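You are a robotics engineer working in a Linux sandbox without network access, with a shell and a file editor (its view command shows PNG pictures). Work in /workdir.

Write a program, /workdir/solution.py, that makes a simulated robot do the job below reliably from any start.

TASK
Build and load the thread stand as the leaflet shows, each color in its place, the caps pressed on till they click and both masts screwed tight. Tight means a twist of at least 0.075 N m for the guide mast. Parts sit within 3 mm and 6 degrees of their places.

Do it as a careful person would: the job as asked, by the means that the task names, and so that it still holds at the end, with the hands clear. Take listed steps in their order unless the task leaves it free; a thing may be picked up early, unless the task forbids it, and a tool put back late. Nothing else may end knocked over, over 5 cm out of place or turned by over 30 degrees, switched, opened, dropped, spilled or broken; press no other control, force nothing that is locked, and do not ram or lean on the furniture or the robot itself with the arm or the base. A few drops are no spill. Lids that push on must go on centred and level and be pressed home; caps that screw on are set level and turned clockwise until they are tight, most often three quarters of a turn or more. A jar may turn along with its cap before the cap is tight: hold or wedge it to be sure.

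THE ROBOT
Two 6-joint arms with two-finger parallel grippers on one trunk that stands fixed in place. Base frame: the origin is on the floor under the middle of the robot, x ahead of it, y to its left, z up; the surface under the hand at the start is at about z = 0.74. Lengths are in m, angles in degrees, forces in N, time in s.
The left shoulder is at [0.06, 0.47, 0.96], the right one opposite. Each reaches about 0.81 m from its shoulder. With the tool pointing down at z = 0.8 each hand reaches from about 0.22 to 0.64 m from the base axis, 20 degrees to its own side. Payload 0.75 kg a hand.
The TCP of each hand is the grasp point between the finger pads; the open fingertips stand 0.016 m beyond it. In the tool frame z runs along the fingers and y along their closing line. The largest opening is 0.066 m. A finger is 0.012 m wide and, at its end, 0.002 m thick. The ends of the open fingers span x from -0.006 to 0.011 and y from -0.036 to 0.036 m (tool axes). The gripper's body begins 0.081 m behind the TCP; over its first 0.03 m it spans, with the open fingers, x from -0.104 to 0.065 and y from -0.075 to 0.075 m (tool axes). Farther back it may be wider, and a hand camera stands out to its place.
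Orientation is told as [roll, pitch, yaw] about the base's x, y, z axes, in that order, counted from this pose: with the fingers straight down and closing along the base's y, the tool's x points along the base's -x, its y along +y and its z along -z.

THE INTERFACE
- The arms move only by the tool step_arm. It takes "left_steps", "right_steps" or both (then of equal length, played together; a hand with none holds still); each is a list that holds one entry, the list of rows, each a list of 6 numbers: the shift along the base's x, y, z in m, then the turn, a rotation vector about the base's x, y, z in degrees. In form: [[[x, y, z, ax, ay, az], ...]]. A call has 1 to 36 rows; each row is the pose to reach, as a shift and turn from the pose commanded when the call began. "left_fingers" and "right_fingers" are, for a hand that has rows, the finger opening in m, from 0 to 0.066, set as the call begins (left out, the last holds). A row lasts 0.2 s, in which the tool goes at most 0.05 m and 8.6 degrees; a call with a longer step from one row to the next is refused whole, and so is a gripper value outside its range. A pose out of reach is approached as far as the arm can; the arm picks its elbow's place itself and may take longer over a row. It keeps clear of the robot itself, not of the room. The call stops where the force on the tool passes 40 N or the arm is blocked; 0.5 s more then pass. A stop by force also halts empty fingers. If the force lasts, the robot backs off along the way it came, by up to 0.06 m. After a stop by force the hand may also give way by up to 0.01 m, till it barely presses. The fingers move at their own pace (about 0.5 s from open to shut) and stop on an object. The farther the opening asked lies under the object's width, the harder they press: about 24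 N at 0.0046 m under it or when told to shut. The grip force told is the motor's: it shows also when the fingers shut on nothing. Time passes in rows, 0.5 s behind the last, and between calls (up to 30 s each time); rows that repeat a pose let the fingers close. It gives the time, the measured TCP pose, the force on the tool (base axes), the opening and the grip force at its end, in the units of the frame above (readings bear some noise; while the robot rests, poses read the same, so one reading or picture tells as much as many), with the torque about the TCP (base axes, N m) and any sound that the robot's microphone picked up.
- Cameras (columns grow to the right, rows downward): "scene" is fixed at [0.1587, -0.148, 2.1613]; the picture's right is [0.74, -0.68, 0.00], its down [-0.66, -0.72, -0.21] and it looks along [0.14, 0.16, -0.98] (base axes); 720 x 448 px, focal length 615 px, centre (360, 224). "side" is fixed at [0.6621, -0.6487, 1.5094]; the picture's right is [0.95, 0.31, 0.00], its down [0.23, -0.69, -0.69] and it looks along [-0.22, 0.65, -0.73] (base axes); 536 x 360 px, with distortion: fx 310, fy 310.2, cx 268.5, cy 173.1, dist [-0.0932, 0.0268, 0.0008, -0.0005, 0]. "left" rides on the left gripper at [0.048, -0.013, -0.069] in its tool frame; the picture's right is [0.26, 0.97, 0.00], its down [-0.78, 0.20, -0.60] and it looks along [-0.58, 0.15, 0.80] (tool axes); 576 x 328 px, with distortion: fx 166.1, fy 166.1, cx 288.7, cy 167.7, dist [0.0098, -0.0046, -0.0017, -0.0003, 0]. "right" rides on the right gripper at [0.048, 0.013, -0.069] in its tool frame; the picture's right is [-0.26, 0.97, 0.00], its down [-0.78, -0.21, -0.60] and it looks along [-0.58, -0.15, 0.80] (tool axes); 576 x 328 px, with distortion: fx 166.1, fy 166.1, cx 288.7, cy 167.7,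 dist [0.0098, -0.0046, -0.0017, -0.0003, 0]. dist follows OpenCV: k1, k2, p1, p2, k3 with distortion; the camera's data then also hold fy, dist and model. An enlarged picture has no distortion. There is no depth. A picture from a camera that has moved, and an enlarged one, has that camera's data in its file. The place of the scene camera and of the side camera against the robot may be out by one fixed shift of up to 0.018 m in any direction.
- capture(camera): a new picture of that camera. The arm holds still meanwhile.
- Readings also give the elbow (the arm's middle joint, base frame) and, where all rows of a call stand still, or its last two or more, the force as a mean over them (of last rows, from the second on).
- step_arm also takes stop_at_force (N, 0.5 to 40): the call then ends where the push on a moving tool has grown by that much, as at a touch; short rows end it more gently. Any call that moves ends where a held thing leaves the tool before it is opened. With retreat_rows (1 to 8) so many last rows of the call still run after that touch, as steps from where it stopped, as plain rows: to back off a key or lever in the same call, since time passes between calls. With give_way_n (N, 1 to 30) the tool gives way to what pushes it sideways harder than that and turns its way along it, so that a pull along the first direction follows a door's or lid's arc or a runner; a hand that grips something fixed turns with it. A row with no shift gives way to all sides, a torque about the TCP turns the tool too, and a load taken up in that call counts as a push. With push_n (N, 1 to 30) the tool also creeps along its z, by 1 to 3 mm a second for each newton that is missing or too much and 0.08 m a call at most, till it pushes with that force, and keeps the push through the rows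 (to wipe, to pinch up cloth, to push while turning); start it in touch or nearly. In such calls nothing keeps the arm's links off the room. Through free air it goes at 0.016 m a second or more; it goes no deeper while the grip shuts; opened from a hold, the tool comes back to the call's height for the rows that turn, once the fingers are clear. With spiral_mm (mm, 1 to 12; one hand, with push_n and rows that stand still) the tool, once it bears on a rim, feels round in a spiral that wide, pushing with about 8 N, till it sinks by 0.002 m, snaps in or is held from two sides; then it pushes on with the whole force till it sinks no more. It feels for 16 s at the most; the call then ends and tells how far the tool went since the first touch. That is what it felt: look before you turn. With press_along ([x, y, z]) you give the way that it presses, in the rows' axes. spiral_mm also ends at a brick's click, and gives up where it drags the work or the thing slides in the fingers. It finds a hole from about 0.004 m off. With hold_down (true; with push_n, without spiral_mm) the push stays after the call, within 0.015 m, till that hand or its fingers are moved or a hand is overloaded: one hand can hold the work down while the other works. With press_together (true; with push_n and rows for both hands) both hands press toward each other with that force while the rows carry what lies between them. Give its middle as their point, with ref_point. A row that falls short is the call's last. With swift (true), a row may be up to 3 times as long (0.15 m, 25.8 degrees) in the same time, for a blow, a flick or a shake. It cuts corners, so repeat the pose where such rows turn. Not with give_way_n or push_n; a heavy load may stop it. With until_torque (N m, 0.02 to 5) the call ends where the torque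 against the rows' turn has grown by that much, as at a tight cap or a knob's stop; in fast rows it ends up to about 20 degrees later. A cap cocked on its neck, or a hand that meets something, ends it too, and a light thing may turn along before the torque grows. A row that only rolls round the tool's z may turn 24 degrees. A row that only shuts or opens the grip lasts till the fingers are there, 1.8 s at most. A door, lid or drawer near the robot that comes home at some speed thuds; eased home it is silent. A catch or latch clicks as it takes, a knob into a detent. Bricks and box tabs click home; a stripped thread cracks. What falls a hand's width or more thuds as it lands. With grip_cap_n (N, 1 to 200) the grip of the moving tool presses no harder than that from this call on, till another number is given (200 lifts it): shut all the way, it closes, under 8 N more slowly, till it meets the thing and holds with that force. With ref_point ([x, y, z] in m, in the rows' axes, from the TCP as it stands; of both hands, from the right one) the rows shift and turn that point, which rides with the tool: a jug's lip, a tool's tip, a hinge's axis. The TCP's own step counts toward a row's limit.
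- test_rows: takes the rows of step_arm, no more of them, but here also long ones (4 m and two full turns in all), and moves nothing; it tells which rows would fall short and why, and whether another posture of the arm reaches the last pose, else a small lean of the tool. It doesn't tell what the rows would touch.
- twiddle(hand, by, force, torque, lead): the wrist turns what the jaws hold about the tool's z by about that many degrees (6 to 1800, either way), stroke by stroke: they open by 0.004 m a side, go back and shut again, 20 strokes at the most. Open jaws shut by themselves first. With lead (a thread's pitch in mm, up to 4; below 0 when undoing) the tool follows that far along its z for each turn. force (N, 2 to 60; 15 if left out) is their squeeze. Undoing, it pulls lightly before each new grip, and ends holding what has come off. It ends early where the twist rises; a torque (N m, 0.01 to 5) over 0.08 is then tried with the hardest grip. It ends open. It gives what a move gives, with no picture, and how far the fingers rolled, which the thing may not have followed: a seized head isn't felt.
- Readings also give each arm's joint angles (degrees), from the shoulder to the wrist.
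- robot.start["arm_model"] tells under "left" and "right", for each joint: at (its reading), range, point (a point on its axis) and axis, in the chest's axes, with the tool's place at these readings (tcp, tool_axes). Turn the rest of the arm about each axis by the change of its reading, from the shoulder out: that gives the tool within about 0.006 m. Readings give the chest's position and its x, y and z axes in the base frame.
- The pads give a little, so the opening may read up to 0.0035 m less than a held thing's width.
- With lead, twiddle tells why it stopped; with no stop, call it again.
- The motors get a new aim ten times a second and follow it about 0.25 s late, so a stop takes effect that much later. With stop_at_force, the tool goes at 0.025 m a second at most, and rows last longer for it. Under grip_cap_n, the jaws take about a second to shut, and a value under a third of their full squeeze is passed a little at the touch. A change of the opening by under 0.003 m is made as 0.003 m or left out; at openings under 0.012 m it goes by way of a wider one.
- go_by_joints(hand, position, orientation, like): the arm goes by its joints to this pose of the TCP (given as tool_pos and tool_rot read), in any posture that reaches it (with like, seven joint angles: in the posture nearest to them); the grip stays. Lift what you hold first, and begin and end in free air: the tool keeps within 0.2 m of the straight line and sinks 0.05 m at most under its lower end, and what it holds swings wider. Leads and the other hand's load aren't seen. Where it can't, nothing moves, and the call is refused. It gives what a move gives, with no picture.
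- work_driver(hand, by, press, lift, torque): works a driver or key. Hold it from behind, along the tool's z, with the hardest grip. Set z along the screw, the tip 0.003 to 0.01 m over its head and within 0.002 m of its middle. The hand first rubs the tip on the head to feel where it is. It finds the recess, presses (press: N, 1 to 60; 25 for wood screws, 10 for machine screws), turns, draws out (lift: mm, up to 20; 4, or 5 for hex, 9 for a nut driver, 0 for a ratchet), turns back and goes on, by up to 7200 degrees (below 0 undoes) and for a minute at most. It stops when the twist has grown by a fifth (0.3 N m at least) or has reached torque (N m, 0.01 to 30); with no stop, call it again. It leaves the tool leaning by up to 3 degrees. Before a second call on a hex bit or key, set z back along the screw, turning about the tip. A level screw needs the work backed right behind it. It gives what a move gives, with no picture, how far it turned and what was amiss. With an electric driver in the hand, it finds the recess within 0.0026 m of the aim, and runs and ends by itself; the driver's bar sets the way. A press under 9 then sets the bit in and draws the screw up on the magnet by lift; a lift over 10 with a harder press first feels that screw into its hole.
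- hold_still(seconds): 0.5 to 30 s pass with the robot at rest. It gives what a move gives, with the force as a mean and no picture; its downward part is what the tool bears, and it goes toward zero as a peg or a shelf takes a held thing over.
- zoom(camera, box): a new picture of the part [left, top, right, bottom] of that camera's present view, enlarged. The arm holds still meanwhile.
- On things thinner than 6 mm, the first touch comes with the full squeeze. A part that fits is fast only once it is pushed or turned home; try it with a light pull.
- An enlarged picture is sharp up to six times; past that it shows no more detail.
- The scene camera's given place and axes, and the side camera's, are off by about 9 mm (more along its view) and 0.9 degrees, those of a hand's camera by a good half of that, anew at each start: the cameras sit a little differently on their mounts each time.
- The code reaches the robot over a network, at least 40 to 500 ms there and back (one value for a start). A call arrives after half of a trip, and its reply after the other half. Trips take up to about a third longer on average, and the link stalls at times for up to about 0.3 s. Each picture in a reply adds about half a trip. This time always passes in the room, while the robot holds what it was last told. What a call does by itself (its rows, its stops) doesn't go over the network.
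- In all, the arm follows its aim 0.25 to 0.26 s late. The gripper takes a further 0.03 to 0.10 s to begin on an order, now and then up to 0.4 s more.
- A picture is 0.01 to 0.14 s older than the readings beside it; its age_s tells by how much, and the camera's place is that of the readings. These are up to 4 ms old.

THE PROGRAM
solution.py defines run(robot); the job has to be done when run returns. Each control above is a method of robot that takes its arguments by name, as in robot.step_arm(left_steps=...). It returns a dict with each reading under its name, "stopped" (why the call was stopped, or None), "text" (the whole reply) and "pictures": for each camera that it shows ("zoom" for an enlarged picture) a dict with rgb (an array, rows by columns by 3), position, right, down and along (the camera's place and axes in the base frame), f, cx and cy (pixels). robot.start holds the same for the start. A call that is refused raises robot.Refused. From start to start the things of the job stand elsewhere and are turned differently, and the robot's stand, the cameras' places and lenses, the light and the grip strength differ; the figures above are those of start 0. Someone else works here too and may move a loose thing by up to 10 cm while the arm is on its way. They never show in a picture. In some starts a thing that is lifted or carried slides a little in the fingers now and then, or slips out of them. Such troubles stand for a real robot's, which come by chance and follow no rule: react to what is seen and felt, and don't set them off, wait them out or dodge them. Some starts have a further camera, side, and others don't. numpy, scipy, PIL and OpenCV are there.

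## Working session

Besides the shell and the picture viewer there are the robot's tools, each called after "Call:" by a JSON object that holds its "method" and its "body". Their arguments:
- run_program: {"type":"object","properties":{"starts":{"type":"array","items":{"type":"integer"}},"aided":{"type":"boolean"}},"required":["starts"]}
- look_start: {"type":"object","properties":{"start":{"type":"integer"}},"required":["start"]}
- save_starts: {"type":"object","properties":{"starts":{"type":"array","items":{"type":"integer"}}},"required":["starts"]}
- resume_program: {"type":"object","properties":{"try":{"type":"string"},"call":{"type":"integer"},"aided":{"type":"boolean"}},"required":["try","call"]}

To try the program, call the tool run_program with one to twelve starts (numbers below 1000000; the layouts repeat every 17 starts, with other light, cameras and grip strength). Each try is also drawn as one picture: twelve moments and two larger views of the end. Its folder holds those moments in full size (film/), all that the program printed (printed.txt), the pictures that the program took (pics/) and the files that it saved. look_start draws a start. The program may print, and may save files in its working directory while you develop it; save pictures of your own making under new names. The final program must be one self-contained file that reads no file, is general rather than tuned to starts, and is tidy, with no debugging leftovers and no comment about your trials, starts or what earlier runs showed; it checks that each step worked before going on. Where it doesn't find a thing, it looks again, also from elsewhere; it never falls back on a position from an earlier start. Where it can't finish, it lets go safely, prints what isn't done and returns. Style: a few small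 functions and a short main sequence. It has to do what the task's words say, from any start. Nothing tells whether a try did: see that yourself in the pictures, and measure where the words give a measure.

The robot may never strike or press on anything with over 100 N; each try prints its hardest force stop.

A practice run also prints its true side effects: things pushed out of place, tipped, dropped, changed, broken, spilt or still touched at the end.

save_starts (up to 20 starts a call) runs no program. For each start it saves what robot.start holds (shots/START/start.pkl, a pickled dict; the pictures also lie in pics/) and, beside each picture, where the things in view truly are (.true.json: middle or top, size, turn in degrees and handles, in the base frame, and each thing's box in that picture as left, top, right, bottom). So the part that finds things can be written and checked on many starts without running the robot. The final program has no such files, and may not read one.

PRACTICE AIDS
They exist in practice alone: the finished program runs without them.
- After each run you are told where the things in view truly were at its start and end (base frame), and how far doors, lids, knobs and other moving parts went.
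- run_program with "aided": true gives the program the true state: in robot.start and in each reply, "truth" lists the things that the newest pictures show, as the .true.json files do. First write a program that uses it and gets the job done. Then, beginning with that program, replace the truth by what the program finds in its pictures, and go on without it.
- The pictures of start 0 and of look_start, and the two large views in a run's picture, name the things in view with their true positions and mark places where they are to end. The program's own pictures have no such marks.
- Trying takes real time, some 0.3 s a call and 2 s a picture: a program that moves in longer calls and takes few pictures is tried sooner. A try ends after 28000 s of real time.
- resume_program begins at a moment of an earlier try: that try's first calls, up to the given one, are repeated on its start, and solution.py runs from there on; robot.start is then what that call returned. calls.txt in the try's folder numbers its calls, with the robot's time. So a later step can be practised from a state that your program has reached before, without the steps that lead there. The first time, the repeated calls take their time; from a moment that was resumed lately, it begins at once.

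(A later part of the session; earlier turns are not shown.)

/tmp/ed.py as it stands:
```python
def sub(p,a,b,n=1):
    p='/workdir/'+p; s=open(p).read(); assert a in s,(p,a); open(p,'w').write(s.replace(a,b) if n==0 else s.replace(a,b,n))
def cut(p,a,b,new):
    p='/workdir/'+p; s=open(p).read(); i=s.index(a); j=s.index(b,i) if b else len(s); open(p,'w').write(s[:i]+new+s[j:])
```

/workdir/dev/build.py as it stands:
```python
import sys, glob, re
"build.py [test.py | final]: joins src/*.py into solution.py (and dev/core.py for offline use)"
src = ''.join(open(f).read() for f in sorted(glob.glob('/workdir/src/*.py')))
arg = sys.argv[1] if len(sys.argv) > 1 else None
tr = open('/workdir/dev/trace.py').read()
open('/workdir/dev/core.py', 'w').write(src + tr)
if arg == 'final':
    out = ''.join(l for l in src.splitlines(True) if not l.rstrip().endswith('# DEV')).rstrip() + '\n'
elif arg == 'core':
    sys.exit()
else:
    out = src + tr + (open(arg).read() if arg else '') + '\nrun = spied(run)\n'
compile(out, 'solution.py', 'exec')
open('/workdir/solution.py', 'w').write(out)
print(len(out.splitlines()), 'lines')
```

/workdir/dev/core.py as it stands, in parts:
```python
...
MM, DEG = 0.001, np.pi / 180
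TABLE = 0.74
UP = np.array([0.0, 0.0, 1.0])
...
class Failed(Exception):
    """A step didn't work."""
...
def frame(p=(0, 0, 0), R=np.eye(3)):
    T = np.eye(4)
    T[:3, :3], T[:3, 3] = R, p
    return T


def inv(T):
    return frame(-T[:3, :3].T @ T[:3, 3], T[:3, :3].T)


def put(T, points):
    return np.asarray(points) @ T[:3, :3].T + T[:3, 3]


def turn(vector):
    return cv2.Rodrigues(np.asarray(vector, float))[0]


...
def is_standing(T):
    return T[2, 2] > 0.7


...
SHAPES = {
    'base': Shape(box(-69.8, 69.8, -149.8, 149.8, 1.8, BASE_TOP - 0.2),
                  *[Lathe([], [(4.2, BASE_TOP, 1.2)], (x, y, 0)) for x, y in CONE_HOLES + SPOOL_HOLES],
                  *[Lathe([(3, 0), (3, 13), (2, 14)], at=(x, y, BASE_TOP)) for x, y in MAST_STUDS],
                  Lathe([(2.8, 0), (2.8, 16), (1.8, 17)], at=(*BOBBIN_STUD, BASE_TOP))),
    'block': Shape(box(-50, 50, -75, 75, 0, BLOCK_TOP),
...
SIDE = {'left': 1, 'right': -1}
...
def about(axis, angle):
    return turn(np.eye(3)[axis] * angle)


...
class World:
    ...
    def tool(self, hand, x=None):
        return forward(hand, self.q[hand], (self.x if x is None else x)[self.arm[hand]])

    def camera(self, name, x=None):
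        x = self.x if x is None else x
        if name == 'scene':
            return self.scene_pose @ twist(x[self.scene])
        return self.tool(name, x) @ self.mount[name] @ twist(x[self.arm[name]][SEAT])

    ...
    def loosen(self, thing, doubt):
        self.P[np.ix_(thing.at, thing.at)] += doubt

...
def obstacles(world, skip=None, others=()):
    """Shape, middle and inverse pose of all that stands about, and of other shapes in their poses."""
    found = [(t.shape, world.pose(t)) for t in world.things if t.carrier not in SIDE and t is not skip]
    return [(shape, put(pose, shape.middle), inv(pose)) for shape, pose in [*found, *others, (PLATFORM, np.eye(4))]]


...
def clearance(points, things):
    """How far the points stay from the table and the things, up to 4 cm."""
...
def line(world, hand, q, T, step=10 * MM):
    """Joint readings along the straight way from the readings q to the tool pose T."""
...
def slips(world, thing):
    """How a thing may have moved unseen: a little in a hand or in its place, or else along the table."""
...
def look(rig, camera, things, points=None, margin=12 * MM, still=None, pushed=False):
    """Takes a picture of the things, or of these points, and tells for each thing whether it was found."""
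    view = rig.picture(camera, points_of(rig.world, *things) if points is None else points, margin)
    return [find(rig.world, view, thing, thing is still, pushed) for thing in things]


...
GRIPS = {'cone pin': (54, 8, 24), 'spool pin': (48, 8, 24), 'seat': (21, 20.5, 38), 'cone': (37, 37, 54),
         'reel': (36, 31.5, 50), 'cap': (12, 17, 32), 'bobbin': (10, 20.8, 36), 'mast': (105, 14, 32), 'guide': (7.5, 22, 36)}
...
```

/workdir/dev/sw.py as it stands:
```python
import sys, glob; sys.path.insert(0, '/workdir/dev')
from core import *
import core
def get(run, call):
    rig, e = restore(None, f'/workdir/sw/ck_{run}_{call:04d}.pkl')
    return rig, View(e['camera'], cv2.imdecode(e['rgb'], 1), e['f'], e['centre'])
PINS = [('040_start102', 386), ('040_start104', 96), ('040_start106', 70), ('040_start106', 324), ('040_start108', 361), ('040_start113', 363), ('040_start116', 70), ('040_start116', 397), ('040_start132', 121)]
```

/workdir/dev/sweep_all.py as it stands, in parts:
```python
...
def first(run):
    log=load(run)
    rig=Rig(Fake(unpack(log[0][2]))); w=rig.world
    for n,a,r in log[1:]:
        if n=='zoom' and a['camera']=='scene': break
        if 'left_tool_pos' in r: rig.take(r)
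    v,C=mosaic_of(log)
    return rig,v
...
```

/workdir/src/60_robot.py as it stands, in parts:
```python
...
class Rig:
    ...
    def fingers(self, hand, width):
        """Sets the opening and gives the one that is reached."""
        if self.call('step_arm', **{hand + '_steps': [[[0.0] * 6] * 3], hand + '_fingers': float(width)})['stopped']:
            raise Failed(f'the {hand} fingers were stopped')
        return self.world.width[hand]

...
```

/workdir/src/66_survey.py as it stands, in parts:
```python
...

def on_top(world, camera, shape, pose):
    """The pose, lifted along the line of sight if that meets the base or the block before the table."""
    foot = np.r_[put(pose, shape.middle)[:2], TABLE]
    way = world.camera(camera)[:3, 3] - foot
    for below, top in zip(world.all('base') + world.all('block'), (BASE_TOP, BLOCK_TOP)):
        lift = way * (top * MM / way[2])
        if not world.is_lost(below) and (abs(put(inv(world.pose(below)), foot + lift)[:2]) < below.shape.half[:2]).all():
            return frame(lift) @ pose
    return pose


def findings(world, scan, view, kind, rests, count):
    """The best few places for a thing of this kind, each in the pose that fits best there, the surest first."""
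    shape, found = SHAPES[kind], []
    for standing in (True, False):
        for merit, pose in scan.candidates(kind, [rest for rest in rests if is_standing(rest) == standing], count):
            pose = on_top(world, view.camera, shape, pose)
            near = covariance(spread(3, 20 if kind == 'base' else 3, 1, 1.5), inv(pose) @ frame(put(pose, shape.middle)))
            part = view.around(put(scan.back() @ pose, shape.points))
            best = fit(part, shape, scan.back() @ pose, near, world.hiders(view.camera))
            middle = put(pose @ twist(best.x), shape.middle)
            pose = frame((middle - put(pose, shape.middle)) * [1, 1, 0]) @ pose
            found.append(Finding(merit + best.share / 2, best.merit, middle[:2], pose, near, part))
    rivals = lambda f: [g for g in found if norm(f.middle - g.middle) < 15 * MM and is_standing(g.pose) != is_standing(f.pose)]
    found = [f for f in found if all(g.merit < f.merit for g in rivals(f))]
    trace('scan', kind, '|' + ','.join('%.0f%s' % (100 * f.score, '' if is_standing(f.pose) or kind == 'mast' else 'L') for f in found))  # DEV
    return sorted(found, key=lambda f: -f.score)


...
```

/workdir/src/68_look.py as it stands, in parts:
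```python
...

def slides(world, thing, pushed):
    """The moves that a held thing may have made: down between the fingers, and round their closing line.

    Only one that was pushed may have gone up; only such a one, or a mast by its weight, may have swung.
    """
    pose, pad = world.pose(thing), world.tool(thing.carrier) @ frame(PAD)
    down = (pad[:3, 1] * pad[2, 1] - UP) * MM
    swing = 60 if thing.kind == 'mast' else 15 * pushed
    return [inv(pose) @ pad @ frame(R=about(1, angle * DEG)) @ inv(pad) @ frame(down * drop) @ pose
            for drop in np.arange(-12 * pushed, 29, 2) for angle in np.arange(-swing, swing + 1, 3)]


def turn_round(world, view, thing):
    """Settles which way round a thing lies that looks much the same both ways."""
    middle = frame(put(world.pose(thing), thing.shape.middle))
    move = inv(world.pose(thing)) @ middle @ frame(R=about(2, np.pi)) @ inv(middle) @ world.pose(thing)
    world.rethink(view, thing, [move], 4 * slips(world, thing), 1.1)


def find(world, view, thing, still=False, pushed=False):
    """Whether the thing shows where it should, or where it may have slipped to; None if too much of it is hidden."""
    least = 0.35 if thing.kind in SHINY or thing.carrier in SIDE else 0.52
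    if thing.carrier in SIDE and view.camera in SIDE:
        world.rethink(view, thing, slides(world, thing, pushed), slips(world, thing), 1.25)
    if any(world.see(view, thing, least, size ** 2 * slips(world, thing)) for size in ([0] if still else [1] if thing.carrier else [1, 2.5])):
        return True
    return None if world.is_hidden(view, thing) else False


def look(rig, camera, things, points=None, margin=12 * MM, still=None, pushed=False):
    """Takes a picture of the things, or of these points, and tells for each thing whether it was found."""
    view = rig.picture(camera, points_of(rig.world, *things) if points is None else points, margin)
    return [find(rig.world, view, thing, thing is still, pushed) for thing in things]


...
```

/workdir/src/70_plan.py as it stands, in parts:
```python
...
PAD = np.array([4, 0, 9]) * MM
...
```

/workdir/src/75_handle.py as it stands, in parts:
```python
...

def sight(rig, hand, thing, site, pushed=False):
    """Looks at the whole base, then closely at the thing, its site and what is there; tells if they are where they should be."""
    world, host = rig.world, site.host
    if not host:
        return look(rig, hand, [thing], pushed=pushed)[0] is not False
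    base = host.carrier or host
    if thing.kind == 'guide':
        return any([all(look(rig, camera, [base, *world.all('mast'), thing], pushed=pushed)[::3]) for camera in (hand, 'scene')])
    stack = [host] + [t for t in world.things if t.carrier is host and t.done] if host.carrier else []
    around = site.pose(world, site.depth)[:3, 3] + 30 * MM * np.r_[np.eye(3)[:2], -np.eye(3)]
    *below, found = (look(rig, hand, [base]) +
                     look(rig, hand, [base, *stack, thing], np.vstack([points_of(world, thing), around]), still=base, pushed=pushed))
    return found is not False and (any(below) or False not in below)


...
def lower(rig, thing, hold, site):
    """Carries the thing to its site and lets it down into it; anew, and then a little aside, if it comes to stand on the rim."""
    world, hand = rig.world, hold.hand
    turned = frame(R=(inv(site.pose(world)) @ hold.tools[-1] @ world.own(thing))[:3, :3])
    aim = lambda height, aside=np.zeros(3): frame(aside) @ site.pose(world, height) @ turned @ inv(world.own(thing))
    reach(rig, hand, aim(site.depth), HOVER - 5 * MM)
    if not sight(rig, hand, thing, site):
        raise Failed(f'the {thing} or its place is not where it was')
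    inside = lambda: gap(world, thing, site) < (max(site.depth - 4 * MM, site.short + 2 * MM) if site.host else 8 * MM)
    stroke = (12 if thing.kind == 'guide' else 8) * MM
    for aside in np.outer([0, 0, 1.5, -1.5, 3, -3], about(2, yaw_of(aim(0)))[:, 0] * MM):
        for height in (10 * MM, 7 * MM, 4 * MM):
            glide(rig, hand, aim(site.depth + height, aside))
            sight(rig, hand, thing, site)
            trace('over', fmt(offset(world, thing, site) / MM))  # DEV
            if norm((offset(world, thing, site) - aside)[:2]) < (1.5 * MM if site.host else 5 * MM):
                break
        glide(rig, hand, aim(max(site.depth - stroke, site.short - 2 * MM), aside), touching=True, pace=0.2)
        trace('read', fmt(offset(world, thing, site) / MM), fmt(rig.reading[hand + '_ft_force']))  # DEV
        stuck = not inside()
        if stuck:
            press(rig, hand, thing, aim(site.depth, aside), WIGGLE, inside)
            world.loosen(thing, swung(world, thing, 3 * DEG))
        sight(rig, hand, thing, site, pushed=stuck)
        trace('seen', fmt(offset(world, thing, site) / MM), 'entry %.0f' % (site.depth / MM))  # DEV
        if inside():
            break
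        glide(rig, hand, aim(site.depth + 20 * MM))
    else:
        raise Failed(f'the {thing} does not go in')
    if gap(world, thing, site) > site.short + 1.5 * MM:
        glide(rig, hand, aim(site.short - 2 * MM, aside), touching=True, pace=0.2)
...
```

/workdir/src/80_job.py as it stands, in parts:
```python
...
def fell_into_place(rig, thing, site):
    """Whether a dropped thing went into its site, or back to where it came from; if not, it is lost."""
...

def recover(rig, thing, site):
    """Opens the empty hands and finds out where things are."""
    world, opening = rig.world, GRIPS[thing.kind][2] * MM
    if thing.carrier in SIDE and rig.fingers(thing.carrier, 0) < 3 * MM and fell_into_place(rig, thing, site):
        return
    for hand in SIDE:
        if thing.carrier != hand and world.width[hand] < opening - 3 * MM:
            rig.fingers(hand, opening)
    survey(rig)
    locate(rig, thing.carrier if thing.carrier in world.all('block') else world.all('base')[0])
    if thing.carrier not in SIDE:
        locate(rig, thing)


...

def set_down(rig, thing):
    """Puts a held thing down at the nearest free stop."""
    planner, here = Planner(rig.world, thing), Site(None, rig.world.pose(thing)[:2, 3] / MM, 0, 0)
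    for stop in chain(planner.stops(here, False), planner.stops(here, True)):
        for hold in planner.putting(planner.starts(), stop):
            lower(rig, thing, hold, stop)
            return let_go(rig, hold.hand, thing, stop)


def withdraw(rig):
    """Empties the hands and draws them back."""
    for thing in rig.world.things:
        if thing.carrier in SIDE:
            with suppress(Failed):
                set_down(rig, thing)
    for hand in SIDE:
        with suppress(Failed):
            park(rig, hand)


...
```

```bash
cd /workdir; cp -r src /tmp/src_bak5; python - <<'E'
exec(open('/tmp/ed.py').read())
cut('src/68_look.py','def slides(','def turn_round','''def slides(world, thing, swing):
    """The moves that a held thing may have made: down between the fingers, and by up to swing round their closing line.

    One that was pushed round may also have gone up; a mast may always have swung, by its weight.
    """
    pose, pad = world.pose(thing), world.tool(thing.carrier) @ frame(PAD)
    down = (pad[:3, 1] * pad[2, 1] - UP) * MM
    most = 60 if thing.kind == 'mast' else swing
    return [inv(pose) @ pad @ frame(R=about(1, angle * DEG)) @ inv(pad) @ frame(down * drop) @ pose
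            for drop in np.arange(-12 if swing else 0, 29, 2) for angle in np.arange(-most, most + 1, 3)]


''')
sub('src/68_look.py','still=False, pushed=False','still=False, swing=0')
sub('src/68_look.py','slides(world, thing, pushed)','slides(world, thing, swing)')
sub('src/68_look.py','still=None, pushed=False','still=None, swing=0')
sub('src/68_look.py','thing is still, pushed)','thing is still, swing)')
sub('src/75_handle.py','site, pushed=False','site, swing=0')
sub('src/75_handle.py','pushed=pushed','swing=swing',0)
sub('src/75_handle.py','pushed=stuck','swing=15 * stuck')
sub('src/75_handle.py','''    if not sight(rig, hand, thing, site):
        raise Failed(f'the {thing} or its''','''    if not sight(rig, hand, thing, site) and site.host:
        raise Failed(f'the {thing} or its''')
E
grep -n "pushed" src/*; cat src/77_fasten.py src/70_plan.py; ls sw | grep 042
```

```text
src/68_look.py:31:    One that was pushed round may also have gone up; a mast may always have swung, by its weight.

# ---------------------------------------------------------------- pressing and screwing

TIGHT, TURNS, SWING = 0.1, 6, 70 * DEG


def swing_round(rig, hand, mast, goal, **options):
    """Swings the tool round the mast toward this heading from the arm's bearing; gives the angle that it managed."""
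    world, things = rig.world, obstacles(rig.world, mast)
    axis, start, path = frame(world.pose(mast)[:3, 3]), world.tool(hand), [world.q[hand]]
    room = lambda q: min(1, joint_room(q) / (4 * DEG),
                         clearance(arm_points(world, hand, q, world.hand_shape(hand).points), things) / (8 * MM))
    angle = (bearing(hand, axis[:3, 3]) + goal - yaw_of(start) + np.pi) % (2 * np.pi) - np.pi
    steps = 1 + int(abs(angle) / (7.5 * DEG))
    for share in np.arange(1, steps + 1) / steps:
        q = world.joints(hand, axis @ frame(R=about(2, share * angle)) @ inv(axis) @ start, path[-1])
        if room(q) < room(path[-1]) or abs(q - path[-1]).max() > 25 * DEG:
            break
        path.append(q)
    rig.drive(hand, path, **options)
    return abs(angle) * (len(path) - 1) / steps


def regrip(rig, hand, mast, site, tilt, heading, shut=True):
    """Lets go of the mast, swings to the heading, centres the fingers on it and shuts them."""
    world, (height, _, opening) = rig.world, GRIPS['mast']
    rig.fingers(hand, opening * MM)
    swing_round(rig, hand, mast, heading)
    world.loosen(mast, world.doubt(mast, spread(0.1, 0.5, 0.3)))
    world.loosen(site.host, world.doubt(site.host, spread(1.5, 0, 0, 0.5), world.pose(mast)[:3, 3]))
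    if not look(rig, hand, [mast, site.host], points_of(world, mast), 25 * MM, still=site.host)[0]:
        raise Failed('the mast is not on its stud')
    glide(rig, hand, frame(site.pose(world)[:3, 3]) @ grip_pose([0, 0, height], leaning(yaw_of(world.tool(hand)), tilt)))
    if shut:
        rig.fingers(hand, 0)
        if not holds(rig, hand, mast):
            raise Failed('the fingers missed the mast')


def twists(rig, hand, mast, site, tilt, shut):
    """The twists that the wrist feels on a short way clockwise round the mast."""
    regrip(rig, hand, mast, site, tilt, 20 * DEG, shut)
    for heading in np.arange(13, -16, -7) * DEG:
        swing_round(rig, hand, mast, heading, touching=shut)
        yield rig.reading[hand + '_torque'][2]


def screw(rig, hand, mast, site):
    """Turns the mast down its thread, and on till the fingers slip on it at a twist that is felt to be enough."""
    world = rig.world
    world.hand_over(mast, site.host)
    tilt = np.arccos(-world.tool(hand)[2, 2])
    turned = swing_round(rig, hand, mast, -SWING, touching=True)
    for _ in range(40):
        regrip(rig, hand, mast, site, tilt, SWING)
        turned += swing_round(rig, hand, mast, -SWING, touching=True)
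        trace('stroke', '%.0f' % (turned / DEG), 'gap', fmt(offset(world, mast, site) / MM), 'base', fmt(world.pose(site.host)[:2, 3] / MM))  # DEV
        if turned > TURNS * 2 * np.pi:
            gripping, free = [list(twists(rig, hand, mast, site, tilt, shut)) for shut in (True, False)]
            trace('twists', gripping, free, rig.reading['clock'])  # DEV
            if max(gripping) - np.mean(free) > TIGHT:
                return
    raise Failed('the mast does not get tight')


def click_on(rig, hand, cap, site):
    """Presses the cap harder and harder till it clicks."""
    world = rig.world
    press(rig, hand, cap, frame(-offset(world, cap, site) * [1, 1, 0]) @ world.tool(hand), product(np.arange(4, 32, 1.5), [0], [0]),
          lambda: 'snap' in rig.sounds or norm(rig.reading[hand + '_ft_force']) > 36)
    rig.drive(hand, [world.q[hand]])
    world.hand_over(cap, site.host)
    if 'snap' not in rig.sounds:
        raise Failed('the cap does not click')



# ---------------------------------------------------------------- choosing hands, grips and stops

PAD = np.array([4, 0, 9]) * MM
# For each kind: the height at which it is best gripped, its width there, and the opening that passes over it, in mm.
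GRIPS = {'cone pin': (54, 8, 24), 'spool pin': (48, 8, 24), 'seat': (21, 20.5, 38), 'cone': (37, 37, 54),
         'reel': (36, 31.5, 50), 'cap': (12, 17, 32), 'bobbin': (10, 20.8, 36), 'mast': (105, 14, 32), 'guide': (7.5, 22, 36)}

# A way to hold a thing: its cost so far, its further cost at the goal, the tool's pose in the thing's frame before
# and after the closing fingers have squared the thing, and the tool's poses in the room for taking and putting it.
Hold = namedtuple('Hold', 'cost fitting hand grip squared tools')


class Site:
    """Where a thing goes: at xy of the host, or of the room, down from the height entry to seat, in mm.

    It is let go the height short over its seat.
    """

    def __init__(self, host, xy, entry, seat, short=0, resting=np.eye(4)):
        self.host, self.xy, self.resting = host, xy, resting
        self.seat, self.depth, self.short = seat * MM, (entry - seat) * MM, short * MM

    def pose(self, world, height=0.0):
        """The pose of a thing that is at this height over its seat."""
        host = world.pose(self.host)
        point = put(host, np.r_[np.multiply(self.xy, MM), self.seat + height])
        return frame(point, about(2, yaw_of(host))) @ self.resting


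def grip_pose(point, R, depth=0):
    """The tool's pose in the frame of a thing that it holds at this point."""
    return frame(np.array(point) * MM, R) @ frame(-PAD - depth * MM * UP)


def fits_in_hand(kind, grip):
    points = put(inv(grip), SHAPES[kind].points)
    return (min(solid.distance(points).min() for solid in PALM) > 3 * MM and
            finger_shape((GRIPS[kind][1] + 4) * MM).distance(points).min() > 0)


@lru_cache(None)
def grips(kind, lying):
    """All the holds for a thing of this kind."""
    shape, height = SHAPES[kind], GRIPS[kind][0]
    if kind == 'guide':
        found = [(abs(roll) / 10 + abs(skew) / 3, (s / 60) ** 2 + (tilt / 40) ** 4, [0, s, height], leaning(90 * DEG, tilt * DEG), 1,
                  about(1, roll * DEG) @ about(2, skew * DEG))
                 for s in (0, -35, -65, -115, -132) for tilt in (0, 15, 30, 40, 47, 53)
                 for roll in (0, 10, -10, 20, -20, 28, -28) for skew in (0, 7, -7, 14, -14, 20, -20)]
    elif lying:
        found = [(abs(share - 0.4) * 3 + depth / 3 + abs(skew) / 4, np.inf,
                  [0, 0, share * shape.middle[2] * 2 / MM], leaning(0, tilt * DEG), depth, about(0, skew * DEG))
                 for share in (0.25, 0.4, 0.55, 0.7) for tilt in (-75, -60, -52, -45, 65, 75, 90, 105, 120, 130, 138)
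                 for depth in ((3.5, 6.5, 9) if 'pin' in kind else (0, 3.5)) for skew in (0, 25, -25)]
    else:
        found = [(0, ((tilt - 25) / 15 if kind == 'mast' else (tilt - 35) / 35) ** 2, [0, 0, height], leaning(0, tilt * DEG), 0, np.eye(3))
                 for tilt in (0, 8, 15, 25, 35, 43, 50, 57, 65, 75)]
    return [Hold(cost, fitting, hand, grip_pose(point, slant @ R, depth), grip_pose(point, R, depth), ())
            for cost, fitting, point, R, depth, slant in found
            if fits_in_hand(kind, grip_pose(point, R, depth)) for hand in SIDE]


@lru_cache(None)
def spins(count):
    return np.array([frame(R=about(2, a)) for a in np.arange(count) * 2 * np.pi / count])


def strains(world, hand, tools, height):
    """How awkward each tool pose is for the arm that comes down to it from this height."""
    low = world.joints(hand, tools)
    high = world.joints(hand, raised(tools, height), low)
    room = np.minimum(joint_room(low), joint_room(high)) * (low[:, 4] * high[:, 4] > 0)
    return np.where(room > 0, (8 * DEG / (room + 2 * DEG)) ** 2 + 0.15 * (low[:, 3] ** 2 + low[:, 5] ** 2), np.inf)


class Planner:
    """Finds the holds with which a thing can be taken and put."""

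    def __init__(self, world, thing, to_come=()):
        self.world, self.thing, self.things = world, thing, obstacles(world, thing, others=to_come)
        self.body = hand_shape(GRIPS[thing.kind][2] * MM).points
        self.corners = self.body[ConvexHull(self.body).vertices]
        self.turns = spins(48 if thing.kind in ROUND else 2)

    def crowding(self, hand, T, height):
        """How tight the way down to the tool pose is."""
        points = arm_points(self.world, hand, self.world.joints(hand, T), self.body)
        if clearance(points, self.things) < 1.5 * MM:
            return np.inf
        gap = min(clearance(points + z * UP, self.things) for z in (10 * MM, height / 2, height))
        return (8 * MM / gap) ** 2 if gap > 2.5 * MM else np.inf

    def easiest(self, holds, pose, height=HOVER, count=1):
        """The cheapest of the holds for coming down from a height to the thing's pose, or to one that looks the same."""
        poses, queue, found = pose @ self.turns, [], {}
        for hand in {hold.hand for hold in holds}:
            own = [n for n, hold in enumerate(holds) if hold.hand == hand]
            tools = (poses @ np.array([holds[n].grip for n in own])[:, None]).reshape(-1, 4, 4)
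            costs = np.repeat([holds[n].cost for n in own], len(poses)) + 8 * tools[:, 2, 1] ** 2
            costs += strains(self.world, hand, tools, height)
            costs += sum(3 * (norm(tools - tool, axis=(1, 2)) < 0.6) for tool in self.thing.failures)
            costs[(tools[:, 2, :3] @ self.corners.T).min(1) + tools[:, 2, 3] < TABLE - 0.5 * MM] = np.inf
            queue += [(costs[i], own[i // len(poses)], i % len(poses), False) for i in np.flatnonzero(costs < 40)]
        heapq.heapify(queue)
        while queue and len(found) < count and queue[0][0] < 40:
            cost, n, i, checked = heapq.heappop(queue)
            hold = holds[n]
            if checked:
                found.setdefault(n, hold._replace(cost=cost, grip=hold.squared, tools=(*hold.tools, poses[i] @ hold.grip)))
            elif n not in found:
                heapq.heappush(queue, (cost + self.crowding(hold.hand, poses[i] @ hold.grip, height), n, i, True))
        return list(found.values())

    def putting(self, holds, site, count=1):
        """The cheapest of the holds for putting the thing down; one that is held low may be let go just over the table."""
        spare = 5 * MM * (self.thing.carrier in SIDE and not site.host)
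        return self.easiest(holds, site.pose(self.world, site.short + spare), site.depth + HOVER, count)

    def fitting(self, holds, site, count=1):
        """The same for the thing's goal, where some holds do better than others."""
        return self.putting([hold._replace(cost=hold.cost + hold.fitting) for hold in holds], site, count)

    def stops(self, site, lying):
        """Free sites where the thing may rest for a while, the nearest to its goal first."""
        world, kind, table = self.world, self.thing.kind, self.world.table_points()
        if 'pin' in kind and not lying:
            found = [Site(world.all('base')[0], xy, BASE_TOP, PIN_FOOT) for xy in CONE_HOLES + SPOOL_HOLES]
        else:
            ways = [np.eye(4)] if kind in ROUND else spins(24)[:12]
            if lying:
                ways = [raised(pose, -TABLE) for pose in resting(kind, True)[1::12]]
            found = [Site(None, p[:2] / MM, TABLE / MM, TABLE / MM, 0, way) for way in ways for p in table
                     if p[0] < 0.62 and abs(p[1]) < 0.5]
        for stop in sorted(found, key=lambda s: norm((s.pose(world) - site.pose(world))[:2, 3])):
            points = put(stop.pose(world), self.thing.shape.points) + stop.depth * UP
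            if (norm(points[::20, None, :2] - table[:, :2], axis=2).min(1).max() < 0.04 and
                    all(clearance(points + z * UP, self.things) > 25 * MM for z in (0.026, 0.06))):
                yield stop

    def detours(self, starts, ends, stops, best):
        """Legs to stops where one of the holds ends can take over, till none can be much cheaper than the best."""
        for n, stop in enumerate(islice(stops, 150 if starts and ends else 0)):
            if best < starts[0].cost + ends[0].cost + 4 + n / 30:
                break
            for onward in self.easiest(ends, stop.pose(self.world), stop.depth + HOVER):
                for hold in self.putting(starts, stop):
                    best = min(best, hold.cost + onward.cost + 2)
                    yield hold.cost + onward.cost + 2, hold, stop

    def starts(self):
        """The hold in which the thing is, or the best ones to take it with."""
        thing, pose, grip = self.thing, self.world.pose(self.thing), inv(self.world.own(self.thing))
        if thing.carrier in SIDE:
            return [Hold(0, thing.fitting, thing.carrier, grip, grip, ())]
        return self.easiest(grips(thing.kind, not is_standing(pose)), pose, count=16)

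    def next_leg(self, site, direct=False):
        """A hold and the site to take the thing to with it: the goal, or a stop from which other holds get there."""
        kind, pose, starts = self.thing.kind, self.world.pose(self.thing), self.starts()
        legs = [(hold.cost, hold, site) for hold in self.fitting(starts, site)]
        best = legs[0][0] if legs else np.inf
        if best > 7 and not direct:
            legs += self.detours(starts, self.fitting(grips(kind, False), site, 8), self.stops(site, False), best)
        if not legs and kind in ROUND and (not is_standing(pose) or self.thing.carrier in SIDE):
            raising = [hold for hold in grips(kind, True) if hold.grip[2, 2] < -0.1]
            legs += self.detours(starts, raising, self.stops(site, True), best)
        TR['why'] = len(starts)  # DEV
        if not legs:
            raise Failed(f'no hand can bring the {self.thing} to its place')
        return min(legs, key=lambda leg: leg[0])[1:]
ck_040_start135_0420.pkl
ck_042_start147_0011.pkl
ck_042_start147_0070.pkl
ck_042_start148_0011.pkl
ck_042_start148_0099.pkl
ck_042_start152_0011.pkl
ck_042_start155_0011.pkl
```

```bash
cd /workdir; python - <<'E'
exec(open('/tmp/ed.py').read())
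s=open('/workdir/src/80_job.py').read()
i=s.index('def set_down'); j=s.index('def withdraw')
sd=s[i:j]
s=s[:i]+s[j:]
s=s.replace('def recover(', sd+'def recover(')
open('/workdir/src/80_job.py','w').write(s)
cut('src/80_job.py','def recover(','    for hand in SIDE:\n        if thing.carrier != hand','''def recover(rig, thing, site):
    """Finds out where things are, and opens the empty hands. What can't be made out in a hand is put down first."""
    world, opening = rig.world, GRIPS[thing.kind][2] * MM
    if thing.carrier in SIDE and rig.fingers(thing.carrier, 0) > 3 * MM:
        world.loosen(thing, 9 * slips(world, thing))
        if look(rig, thing.carrier, [thing], swing=60)[0] is False:
            set_down(rig, thing)
    elif thing.carrier in SIDE and fell_into_place(rig, thing, site):
        return
''')
E
cat src/60_robot.py src/65_motion.py
```

```text
# ---------------------------------------------------------------- driving the robot

PLAY = np.array([0.17, 1.1, 0.4, 0.2, 0.25, 0.2]) * DEG   # friction holds a joint this far either side of its rest
STIFFNESS = np.array([43, 265, 227, 10, 60, 10])          # N m per radian
SAG = np.array([0, -1.2, -0.35, 0, -0.1, 0]) * DEG        # the mean of command minus reading


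class Rig:
    """The robot together with the estimate of its world."""

    def __init__(self, robot):
        self.robot, start = robot, robot.start
        self.lens = {name: start['pictures'][name] for name in ('scene', 'left', 'right')}
        self.world = World(camera_pose(self.lens['scene']))
        self.slack, self.sounds = {hand: np.zeros(6) for hand in SIDE}, ''
        self.take(start)
        for hand in SIDE:
            self.world.mount[hand] = inv(forward(hand, self.world.q[hand])) @ camera_pose(self.lens[hand])

    def take(self, reply):
        """Takes in the readings of a reply."""
        self.reading = reply
        self.sounds += str(reply.get('heard', ''))
        for hand, side in SIDE.items():
            R = Rotation.from_euler('xyz', reply[hand + '_tool_rot'], degrees=True).as_matrix() @ DOWN
            coarse = np.delete(reply[hand + '_joint angles'], 2) * DEG * [-side, 1, 1, -side, 1, -side]
            self.world.moved(hand, polish(hand, frame(reply[hand + '_tool_pos'], R), coarse))
            self.world.width[hand] = reply[hand + '_width']
        return reply

    def call(self, tool, **arguments):
        try:
            return self.take(getattr(self.robot, tool)(**arguments))
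        except self.robot.Refused as refusal:
            raise Failed(f'{tool} was refused: {refusal}')

    def drive(self, hand, path, width=None, pace=1.0, touching=False, **options):
        """Moves through joint readings, with the commands led by what friction will hold back."""
        world, commands = self.world, []
        at, slack = world.q[hand], self.slack[hand]
        before = at + SAG + slack
        for q in path:
            lead = np.where(abs(q - at) > 0.01 * DEG, np.sign(q - at) * PLAY, np.clip(slack, -PLAY, PLAY))
            first, last = at + SAG + slack, q + SAG + lead
            if abs(lead - slack).max() > 0.3 * DEG and abs(q - at).max() < 6 * DEG:
                commands += list(np.linspace(first, at + SAG + lead, 1 + row_count(hand, first, at + SAG + lead, 1))[1:])
                first = commands[-1]
            commands += list(np.linspace(first, last, 1 + row_count(hand, first, last, pace))[1:])
            at, slack = q, lead
        commands.append(commands[-1])
        if width is not None:
            options[hand + '_fingers'] = float(width)
        for i in range(0, len(commands), 36):
            rows = [row(forward(hand, before), forward(hand, c)) for c in commands[i:i + 36]]
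            reply = self.call('step_arm', **{hand + '_steps': [rows]}, **options)
            before = commands[i:i + 36][-1]
            lag = before - SAG - world.q[hand]
            trace('drive', hand, lag, at - world.q[hand], reply)  # DEV
            if reply['stopped'] or 'leant' in reply['text'] or ('out of reach' in reply['text'] and abs(lag).max() > 4 * DEG):
                self.slack[hand] = -SAG
                raise Failed(f"the {hand} arm was held up ({reply['stopped'] or 'it fell short'})")
        self.slack[hand] = lag if touching else slack + 0.4 * (lag - slack)
        return reply

    def swing(self, hand, q):
        """Takes the wrist through lying straight: by the joints, which is safer, or else in rows."""
        side, T = SIDE[hand], forward(hand, q + SAG)
        try:
            reply = self.call('go_by_joints', hand=hand, position=T[:3, 3].tolist(),
                              orientation=Rotation.from_matrix(T[:3, :3] @ DOWN).as_euler('xyz', degrees=True).tolist(),
                              like=np.insert(q / DEG * [-side, 1, 1, -side, 1, -side], 2, 0).tolist())
        except Failed as e:
            trace('refused', fmt(self.world.q[hand] / DEG), fmt(q / DEG), e)  # DEV
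            reply = self.drive(hand, [q])
        self.slack[hand] = q - self.world.q[hand]
        trace('swung', hand, fmt(self.slack[hand] / DEG))  # DEV
        if reply['stopped']:
            raise Failed(f'the {hand} wrist could not be turned over')

    def fingers(self, hand, width):
        """Sets the opening and gives the one that is reached."""
        if self.call('step_arm', **{hand + '_steps': [[[0.0] * 6] * 3], hand + '_fingers': float(width)})['stopped']:
            raise Failed(f'the {hand} fingers were stopped')
        return self.world.width[hand]

    def picture(self, camera, points=None, margin=0.0):
        """An enlarged picture around points of the world, or the whole view."""
        lens, world = self.lens[camera], self.world
        size = np.array(lens['rgb'].shape[1::-1])
        middle, half = size / 2, size / 2
        if points is not None:
            seen = put(inv(world.camera(camera)), points)
            depth = np.maximum(seen[:, 2:], 0.02)
            uv = np.array([lens['cx'], lens['cy']]) + lens['f'] * seen[:, :2] / depth
            low = np.clip((uv - lens['f'] * margin / depth).min(0), 0, size)
            high = np.clip((uv + lens['f'] * margin / depth).max(0), 0, size)
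            half = size / 2 * np.clip(((high - low) / size).max(), 1 / 6, 1)
            middle = np.clip((low + high) / 2, half, size - half)
        corners = [int(round(v)) for v in np.r_[middle - half, middle + half]]
        return view_of(camera, self.robot.zoom(camera=camera, box=corners)['pictures']['zoom'])


def polish(hand, T, q):
    """The joints near q that give the pose T as read, which is finer than the angles as read."""
    scale = np.r_[[1 / (0.05 * MM)] * 3, [1 / (0.03 * DEG)] * 3]
    for _ in range(2):
        off, J = jacobian(lambda q: scale * untwist(inv(T) @ forward(hand, q)), q)
        q = q - np.linalg.solve(J.T @ J + np.eye(6) / DEG ** 2, J.T @ off)
    return q


def row(origin, T):
    turned = Rotation.from_matrix(T[:3, :3] @ origin[:3, :3].T).as_rotvec(degrees=True)
    return [float(v) for v in np.r_[T[:3, 3] - origin[:3, 3], turned]]


def row_count(hand, a, b, pace):
    poses = [forward(hand, q) for q in np.linspace(a, b, 7)]
    steps = np.array([untwist(inv(p) @ n) for p, n in zip(poses, poses[1:])]) * 6
    most = max(norm(steps[:, :3], axis=1).max() / 0.045, norm(steps[:, 3:], axis=1).max() / (8 * DEG),
               abs(b - a).max() / (14 * DEG))
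    return int(most / pace) + 1



# ---------------------------------------------------------------- moving without touching anything

PLATFORM = Shape(box(-400, 185, -620, 620, 760, 855),
                 *[Lathe([(120, 850), (85, 950), (85, 1050)], at=(60, 470 * side, 0)) for side in SIDE.values()])
HOVER = 45 * MM


def parked(hand):
    return np.array([-90 * SIDE[hand], -35, 130, 0, 85, 0]) * DEG


def obstacles(world, skip=None, others=()):
    """Shape, middle and inverse pose of all that stands about, and of other shapes in their poses."""
    found = [(t.shape, world.pose(t)) for t in world.things if t.carrier not in SIDE and t is not skip]
    return [(shape, put(pose, shape.middle), inv(pose)) for shape, pose in [*found, *others, (PLATFORM, np.eye(4))]]


def arm_points(world, hand, q, body):
    """Points of the forearm and of the body that the tool carries."""
    elbow, wrist, tool = links(hand, q, world.x[world.arm[hand]])
    axis = np.linspace(wrist, (wrist + elbow) / 2, 8)
    return np.vstack([put(tool, body), *(axis + 0.035 * way for way in np.r_[np.eye(3), -np.eye(3)])])


def clearance(points, things):
    """How far the points stay from the table and the things, up to 4 cm."""
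    least, low, high = min(0.04, points[:, 2].min() - TABLE + 2 * MM), points.min(0), points.max(0)
    for shape, middle, back in things:
        if least > 0 and norm(middle - np.clip(middle, low, high)) < shape.radius + least:
            local = put(back, points)
            near = (abs(local - shape.middle) < shape.half + least).all(1)
            if near.any():
                least = min(least, shape.distance(local[near]).min())
    return least


def line(world, hand, q, T, step=10 * MM):
    """Joint readings along the straight way from the readings q to the tool pose T."""
    start = forward(hand, q, world.x[world.arm[hand]])
    way, path = untwist(inv(start) @ T), [q]
    count = int(max(norm(way[:3]) / step, norm(way[3:]) / (3 * DEG))) + 1
    for i in range(count):
        path.append(world.joints(hand, start @ twist(way * (i + 1) / count), path[-1]))
    return path[1:]


def glide(rig, hand, T, **options):
    """Goes straight to the tool pose, or as far over it as keeps arm and hand off the table."""
    world, q = rig.world, rig.world.q[hand]
    lowest = arm_points(world, hand, world.joints(hand, T, q), world.hand_shape(hand).points)[:, 2].min()
    return rig.drive(hand, line(world, hand, q, raised(T, max(0, TABLE + 0.5 * MM - lowest))), **options)


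def rise(rig, hand, height, **options):
    return glide(rig, hand, raised(rig.world.tool(hand), height), **options)


def lifted(world, hand, q, top):
    """Joint readings on a way up to the height top: straight as far as the joints allow, else by the shoulder alone."""
    path, tool = [q], lambda q: forward(hand, q, world.x[world.arm[hand]])
    for step in np.diff([*np.arange(tool(q)[2, 3], top - 1 * MM, 0.02), top]):
        last = path[-1]
        q = world.joints(hand, raised(tool(last), step), last)
        straight = joint_room(q) > min(0, joint_room(last)) and abs(q - last).max() < 10 * DEG
        path.append(q if straight else last - [0, step / 0.6, 0, 0, 0, 0])
    return path


def corners_between(a, b):
    """The corners of a way from the joint readings a to b on which the wrist, if it has to turn over, does so alone."""
    if a[4] * b[4] >= 0:
        return [a, b]
    straight, bend = a + (b - a) * a[4] / (a[4] - b[4]), np.eye(6)[4] * np.sign(a[4]) * 11 * DEG
    return [a, straight + bend, straight - bend, b]


def travel(rig, hand, goal, width=None):
    """Goes to the joint readings goal, over the top of whatever stands in the way."""
    world, routes = rig.world, []
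    things, ends = obstacles(world), (world.q[hand], goal)
    body = np.vstack([world.hand_shape(hand).points] +
                     [put(world.own(t), t.shape.points) for t in world.things if t.carrier == hand])
    for top in np.arange(min(forward(hand, q, world.x[world.arm[hand]])[2, 3] for q in ends), 1.25, 0.03):
        out, back = [lifted(world, hand, q, top) for q in ends]
        corners = corners_between(out[-1], back[-1])
        across = np.vstack([np.linspace(a, b, 2 + int(abs(b - a).max() / (3 * DEG))) for a, b in zip(corners, corners[1:])])
        routes.append((min(clearance(arm_points(world, hand, q, body), things) for q in across), out, corners, back))
        if routes[-1][0] > 0.03:
            break
    least, out, corners, back = max(routes, key=lambda route: route[0])
    if least < 0.01:
        raise Failed(f'there is no free way for the {hand} hand')
    if len(corners) > 2:
        rig.drive(hand, out + corners[1:2])
        rig.swing(hand, corners[2])
        out = []
    rig.drive(hand, out + back[::-1], width)


def park(rig, hand):
    if abs(rig.world.q[hand] - parked(hand)).max() > 10 * DEG:
        travel(rig, hand, parked(hand))


def reach(rig, hand, T, height, width=None):
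    """Brings the hand to a height over the tool pose T, with the other one out of the way."""
    park(rig, OTHER[hand])
    travel(rig, hand, lifted(rig.world, hand, rig.world.joints(hand, T), T[2, 3] + height)[-1], width)
```

```bash
cd /workdir; ls sw | grep 042; cat /tmp/a.log /tmp/b.log; ps aux | grep cks | head; sed -n 1,221p src/10_geometry.py | grep -n "^def \|^class \|    def \|\"\"\"" | head -80
```

```text
ck_040_start135_0420.pkl
ck_042_start147_0011.pkl
ck_042_start147_0070.pkl
ck_042_start148_0011.pkl
ck_042_start148_0099.pkl
ck_042_start152_0011.pkl
ck_042_start155_0011.pkl
agent    15111  0.0  0.0   4320  2656 ?        S    23:28   0:00 grep cks
1:"""Builds and loads the thread stand.
5:"""
23:class Failed(Exception):
24:    """A step didn't work."""
29:def frame(p=(0, 0, 0), R=np.eye(3)):
35:def inv(T):
39:def put(T, points):
43:def turn(vector):
47:def twist(x):
51:def untwist(T):
55:def unit(v):
59:def raised(T, height):
63:def yaw_of(T):
67:def is_standing(T):
71:def jacobian(f, x, columns=None, step=1e-5):
81:def circle(r, z, gap):
86:class Lathe:
87:    """A solid turned about z, from its (radius, height) profile in mm, with bores (radius, height, chamfer)."""
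89:    def __init__(self, profile, bores=(), at=(0, 0, 0)):
95:    def edges(self, eye, gap):
96:        """Points and tangents of its circles and of its outline as seen from eye."""
111:    def hides(self, eye, points, grow):
112:        """Which of the points lie behind it."""
126:    def distance(self, points):
133:    def surface(self, gap):
143:class Wedge:
144:    """A solid between two upright rectangles (x0, x1, y0, y1, z) in mm."""
146:    def __init__(self, low, high):
154:    def edges(self, eye, gap):
158:    def hides(self, eye, points, grow):
163:    def distance(self, points):
166:    def surface(self, gap):
177:def box(x0, x1, y0, y1, z0, z1):
181:def along(a, b, gap):
186:class Shape:
187:    """A union of solids."""
189:    def __init__(self, *solids):
195:    def hides(self, eye, points, grow=-0.15 * MM):
201:    def edges(self, eye, gap):
206:    def distance(self, points):
210:class Wire:
211:    """Bare edges, given by their ends in mm."""
213:    def __init__(self, lines):
218:    def edges(self, eye, gap):
```

```bash
cd /workdir; python - <<'E'
exec(open('/tmp/ed.py').read())
cut('src/66_survey.py','def on_top(','def findings','''def settled(world, camera, shape, pose):
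    """The pose, lifted along the line of sight till it sinks into nothing that lies flat; a lying thing may come to lean."""
    middle = put(pose, shape.middle)
    way, core = world.camera(camera)[:3, 3] - middle, (put(pose, shape.points[::3]) - middle) * 0.8
    below = [o for o in obstacles(world) if o[0] in map(SHAPES.get, ('base', 'block', 'guide', 'rests')) and o[0] is not shape]
    tilts = [0] if is_standing(pose) else sorted(range(-40, 41, 4), key=abs)
    for lift, tilt in product(np.arange(0, 31, 2) * MM, tilts):
        move = frame(middle + way * lift / way[2], turn(np.cross(pose[:3, 2], UP) * tilt * DEG))
        if put(move, core / 0.8)[:, 2].min() > TABLE - 1.5 * MM and clearance(put(move, core) - 1.5 * MM * UP, below) > 0:
            return move @ frame(-middle) @ pose
    return pose


''')
sub('src/66_survey.py','pose = on_top(world','pose = settled(world')
E
sleep 500; ls sw | grep 042; ps aux | grep cks | head
```

```text
ck_040_start135_0420.pkl
ck_042_start144_0011.pkl
ck_042_start144_0075.pkl
ck_042_start144_0168.pkl
ck_042_start144_0300.pkl
ck_042_start144_0422.pkl
ck_042_start145_0011.pkl
ck_042_start145_0075.pkl
ck_042_start146_0011.pkl
ck_042_start146_0126.pkl
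ck_042_start147_0011.pkl
ck_042_start147_0070.pkl
ck_042_start148_0011.pkl
ck_042_start148_0099.pkl
ck_042_start149_0011.pkl
ck_042_start149_0100.pkl
ck_042_start149_0400.pkl
ck_042_start151_0011.pkl
ck_042_start151_0100.pkl
ck_042_start152_0011.pkl
ck_042_start152_0097.pkl
ck_042_start152_0147.pkl
ck_042_start152_0165.pkl
ck_042_start154_0011.pkl
ck_042_start154_0217.pkl
ck_042_start154_0231.pkl
ck_042_start154_0245.pkl
ck_042_start154_0259.pkl
ck_042_start154_0273.pkl
ck_042_start154_0287.pkl
ck_042_start154_0372.pkl
ck_042_start155_0011.pkl
ck_042_start155_0079.pkl
agent    15149  0.0  0.0   4320  2692 ?        S    23:37   0:00 grep cks
```

```bash
cd /workdir; sed -n 40,50p src/10_geometry.py; python - <<'E'
exec(open('/tmp/ed.py').read())
sub('dev/sw.py',"('040_start132', 121)]","('040_start132', 121),\n ('042_start144', 75), ('042_start145', 75), ('042_start146', 126), ('042_start147', 70), ('042_start148', 99), ('042_start149', 100), ('042_start151', 100), ('042_start152', 97), ('042_start152', 147), ('042_start155', 79)]")
E
python dev/build.py core; time python dev/sw_all.py pins
```

```text
    return np.asarray(points) @ T[:3, :3].T + T[:3, 3]


def turn(vector):
    return cv2.Rodrigues(np.asarray(vector, float))[0]


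def twist(x):
    return frame(x[:3], turn(x[3:6]))


102 386 scene ['spool pin |114,56,55,85L,73L,86L,64L'] [('spool pin', '[451.8 -54.3 790.1]', 'up 1.00')]
104 96 scene ['cone pin |86,78,56,73,89L,80L,60L,58L'] [('cone pin', '[575.1 -86.3 755.1]', 'up 0.26')]
106 70 scene ['cone pin |64,55,55,55,53,120L,59L,58L,50L,57L'] [('cone pin', '[374.0 -57.3 745.7]', 'up -0.02')]
106 324 scene ['spool pin |71,67,56,65,102L,63L,59L,60L'] [('spool pin', '[484.6 -165.1 744.2]', 'up 0.01')]
108 361 scene ['spool pin |56,56,61,55,67,114L,53L,54L,57L,54L'] [('spool pin', '[432.3 -73.9 767.2]', 'up 0.03')]
113 363 scene ['spool pin |69,56,66,60,51,115L,88L,68L,74L,73L'] [('spool pin', '[439.2 -201.9 768.9]', 'up -0.01')]
116 70 scene ['cone pin |75,74,61,70,61,103L,91L,82L,91L,81L'] [('cone pin', '[561.1 -218.6 765.9]', 'up -0.00')]
116 397 scene ['spool pin |108,74,74,58,57,80L,90L,74L,75L,64L'] [('spool pin', '[492.5 -175.1 791.7]', 'up 1.00')]
132 121 scene ['cone pin |72,71,71,59,56,114L,65L,66L,67L,61L'] [('cone pin', '[556.0 -272.0 745.6]', 'up 0.01')]
144 75 scene ['cone pin |112,64,46,22,82L,54L,50L,50L'] [('cone pin', '[514.4 -301.2 800.1]', 'up 1.00')]
145 75 scene ['cone pin |72,73,60,35,45,102L,47L,73L,47L,41L'] [('cone pin', '[575.6 -90.1 740.4]', 'up -0.02')]
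146 126 scene ['cone pin |106,68,57,63,62,81L,73L,71L,56L'] [('cone pin', '[503.7 -177.5 799.3]', 'up 1.00')]
147 70 scene ['cone pin |68,50,51,47,49,95L,80L,68L,61L,67L'] [('cone pin', '[559.8 -15.7 754.9]', 'up -0.36')]
148 99 scene ['cone pin |63,62,52,56,119L,57L,58L,53L'] [('cone pin', '[568.8 -152.1 740.9]', 'up -0.01')]
149 100 scene ['cone pin |72,49,58,45,125L,59L,75L,57L'] [('cone pin', '[559.8 -237.2 742.0]', 'up 0.03')]
151 100 scene ['cone pin |59,63,60,51,101L,56L,53L,51L'] [('cone pin', '[559.6 -95.4 748.6]', 'up 0.01')]
152 97 scene ['cone pin |67,70,67,63,58,104L,77L,76L,49L,60L'] [('cone pin', '[551.7 -366.9 771.0]', 'up 0.03')]
152 147 scene [] []
155 79 scene ['cone pin |62,48,56,55,93L,92L,87L'] [('cone pin', '[504.0 -203.3 769.8]', 'up 0.01')]
real	0m37.842s
user	0m40.125s
sys	0m0.802s
```

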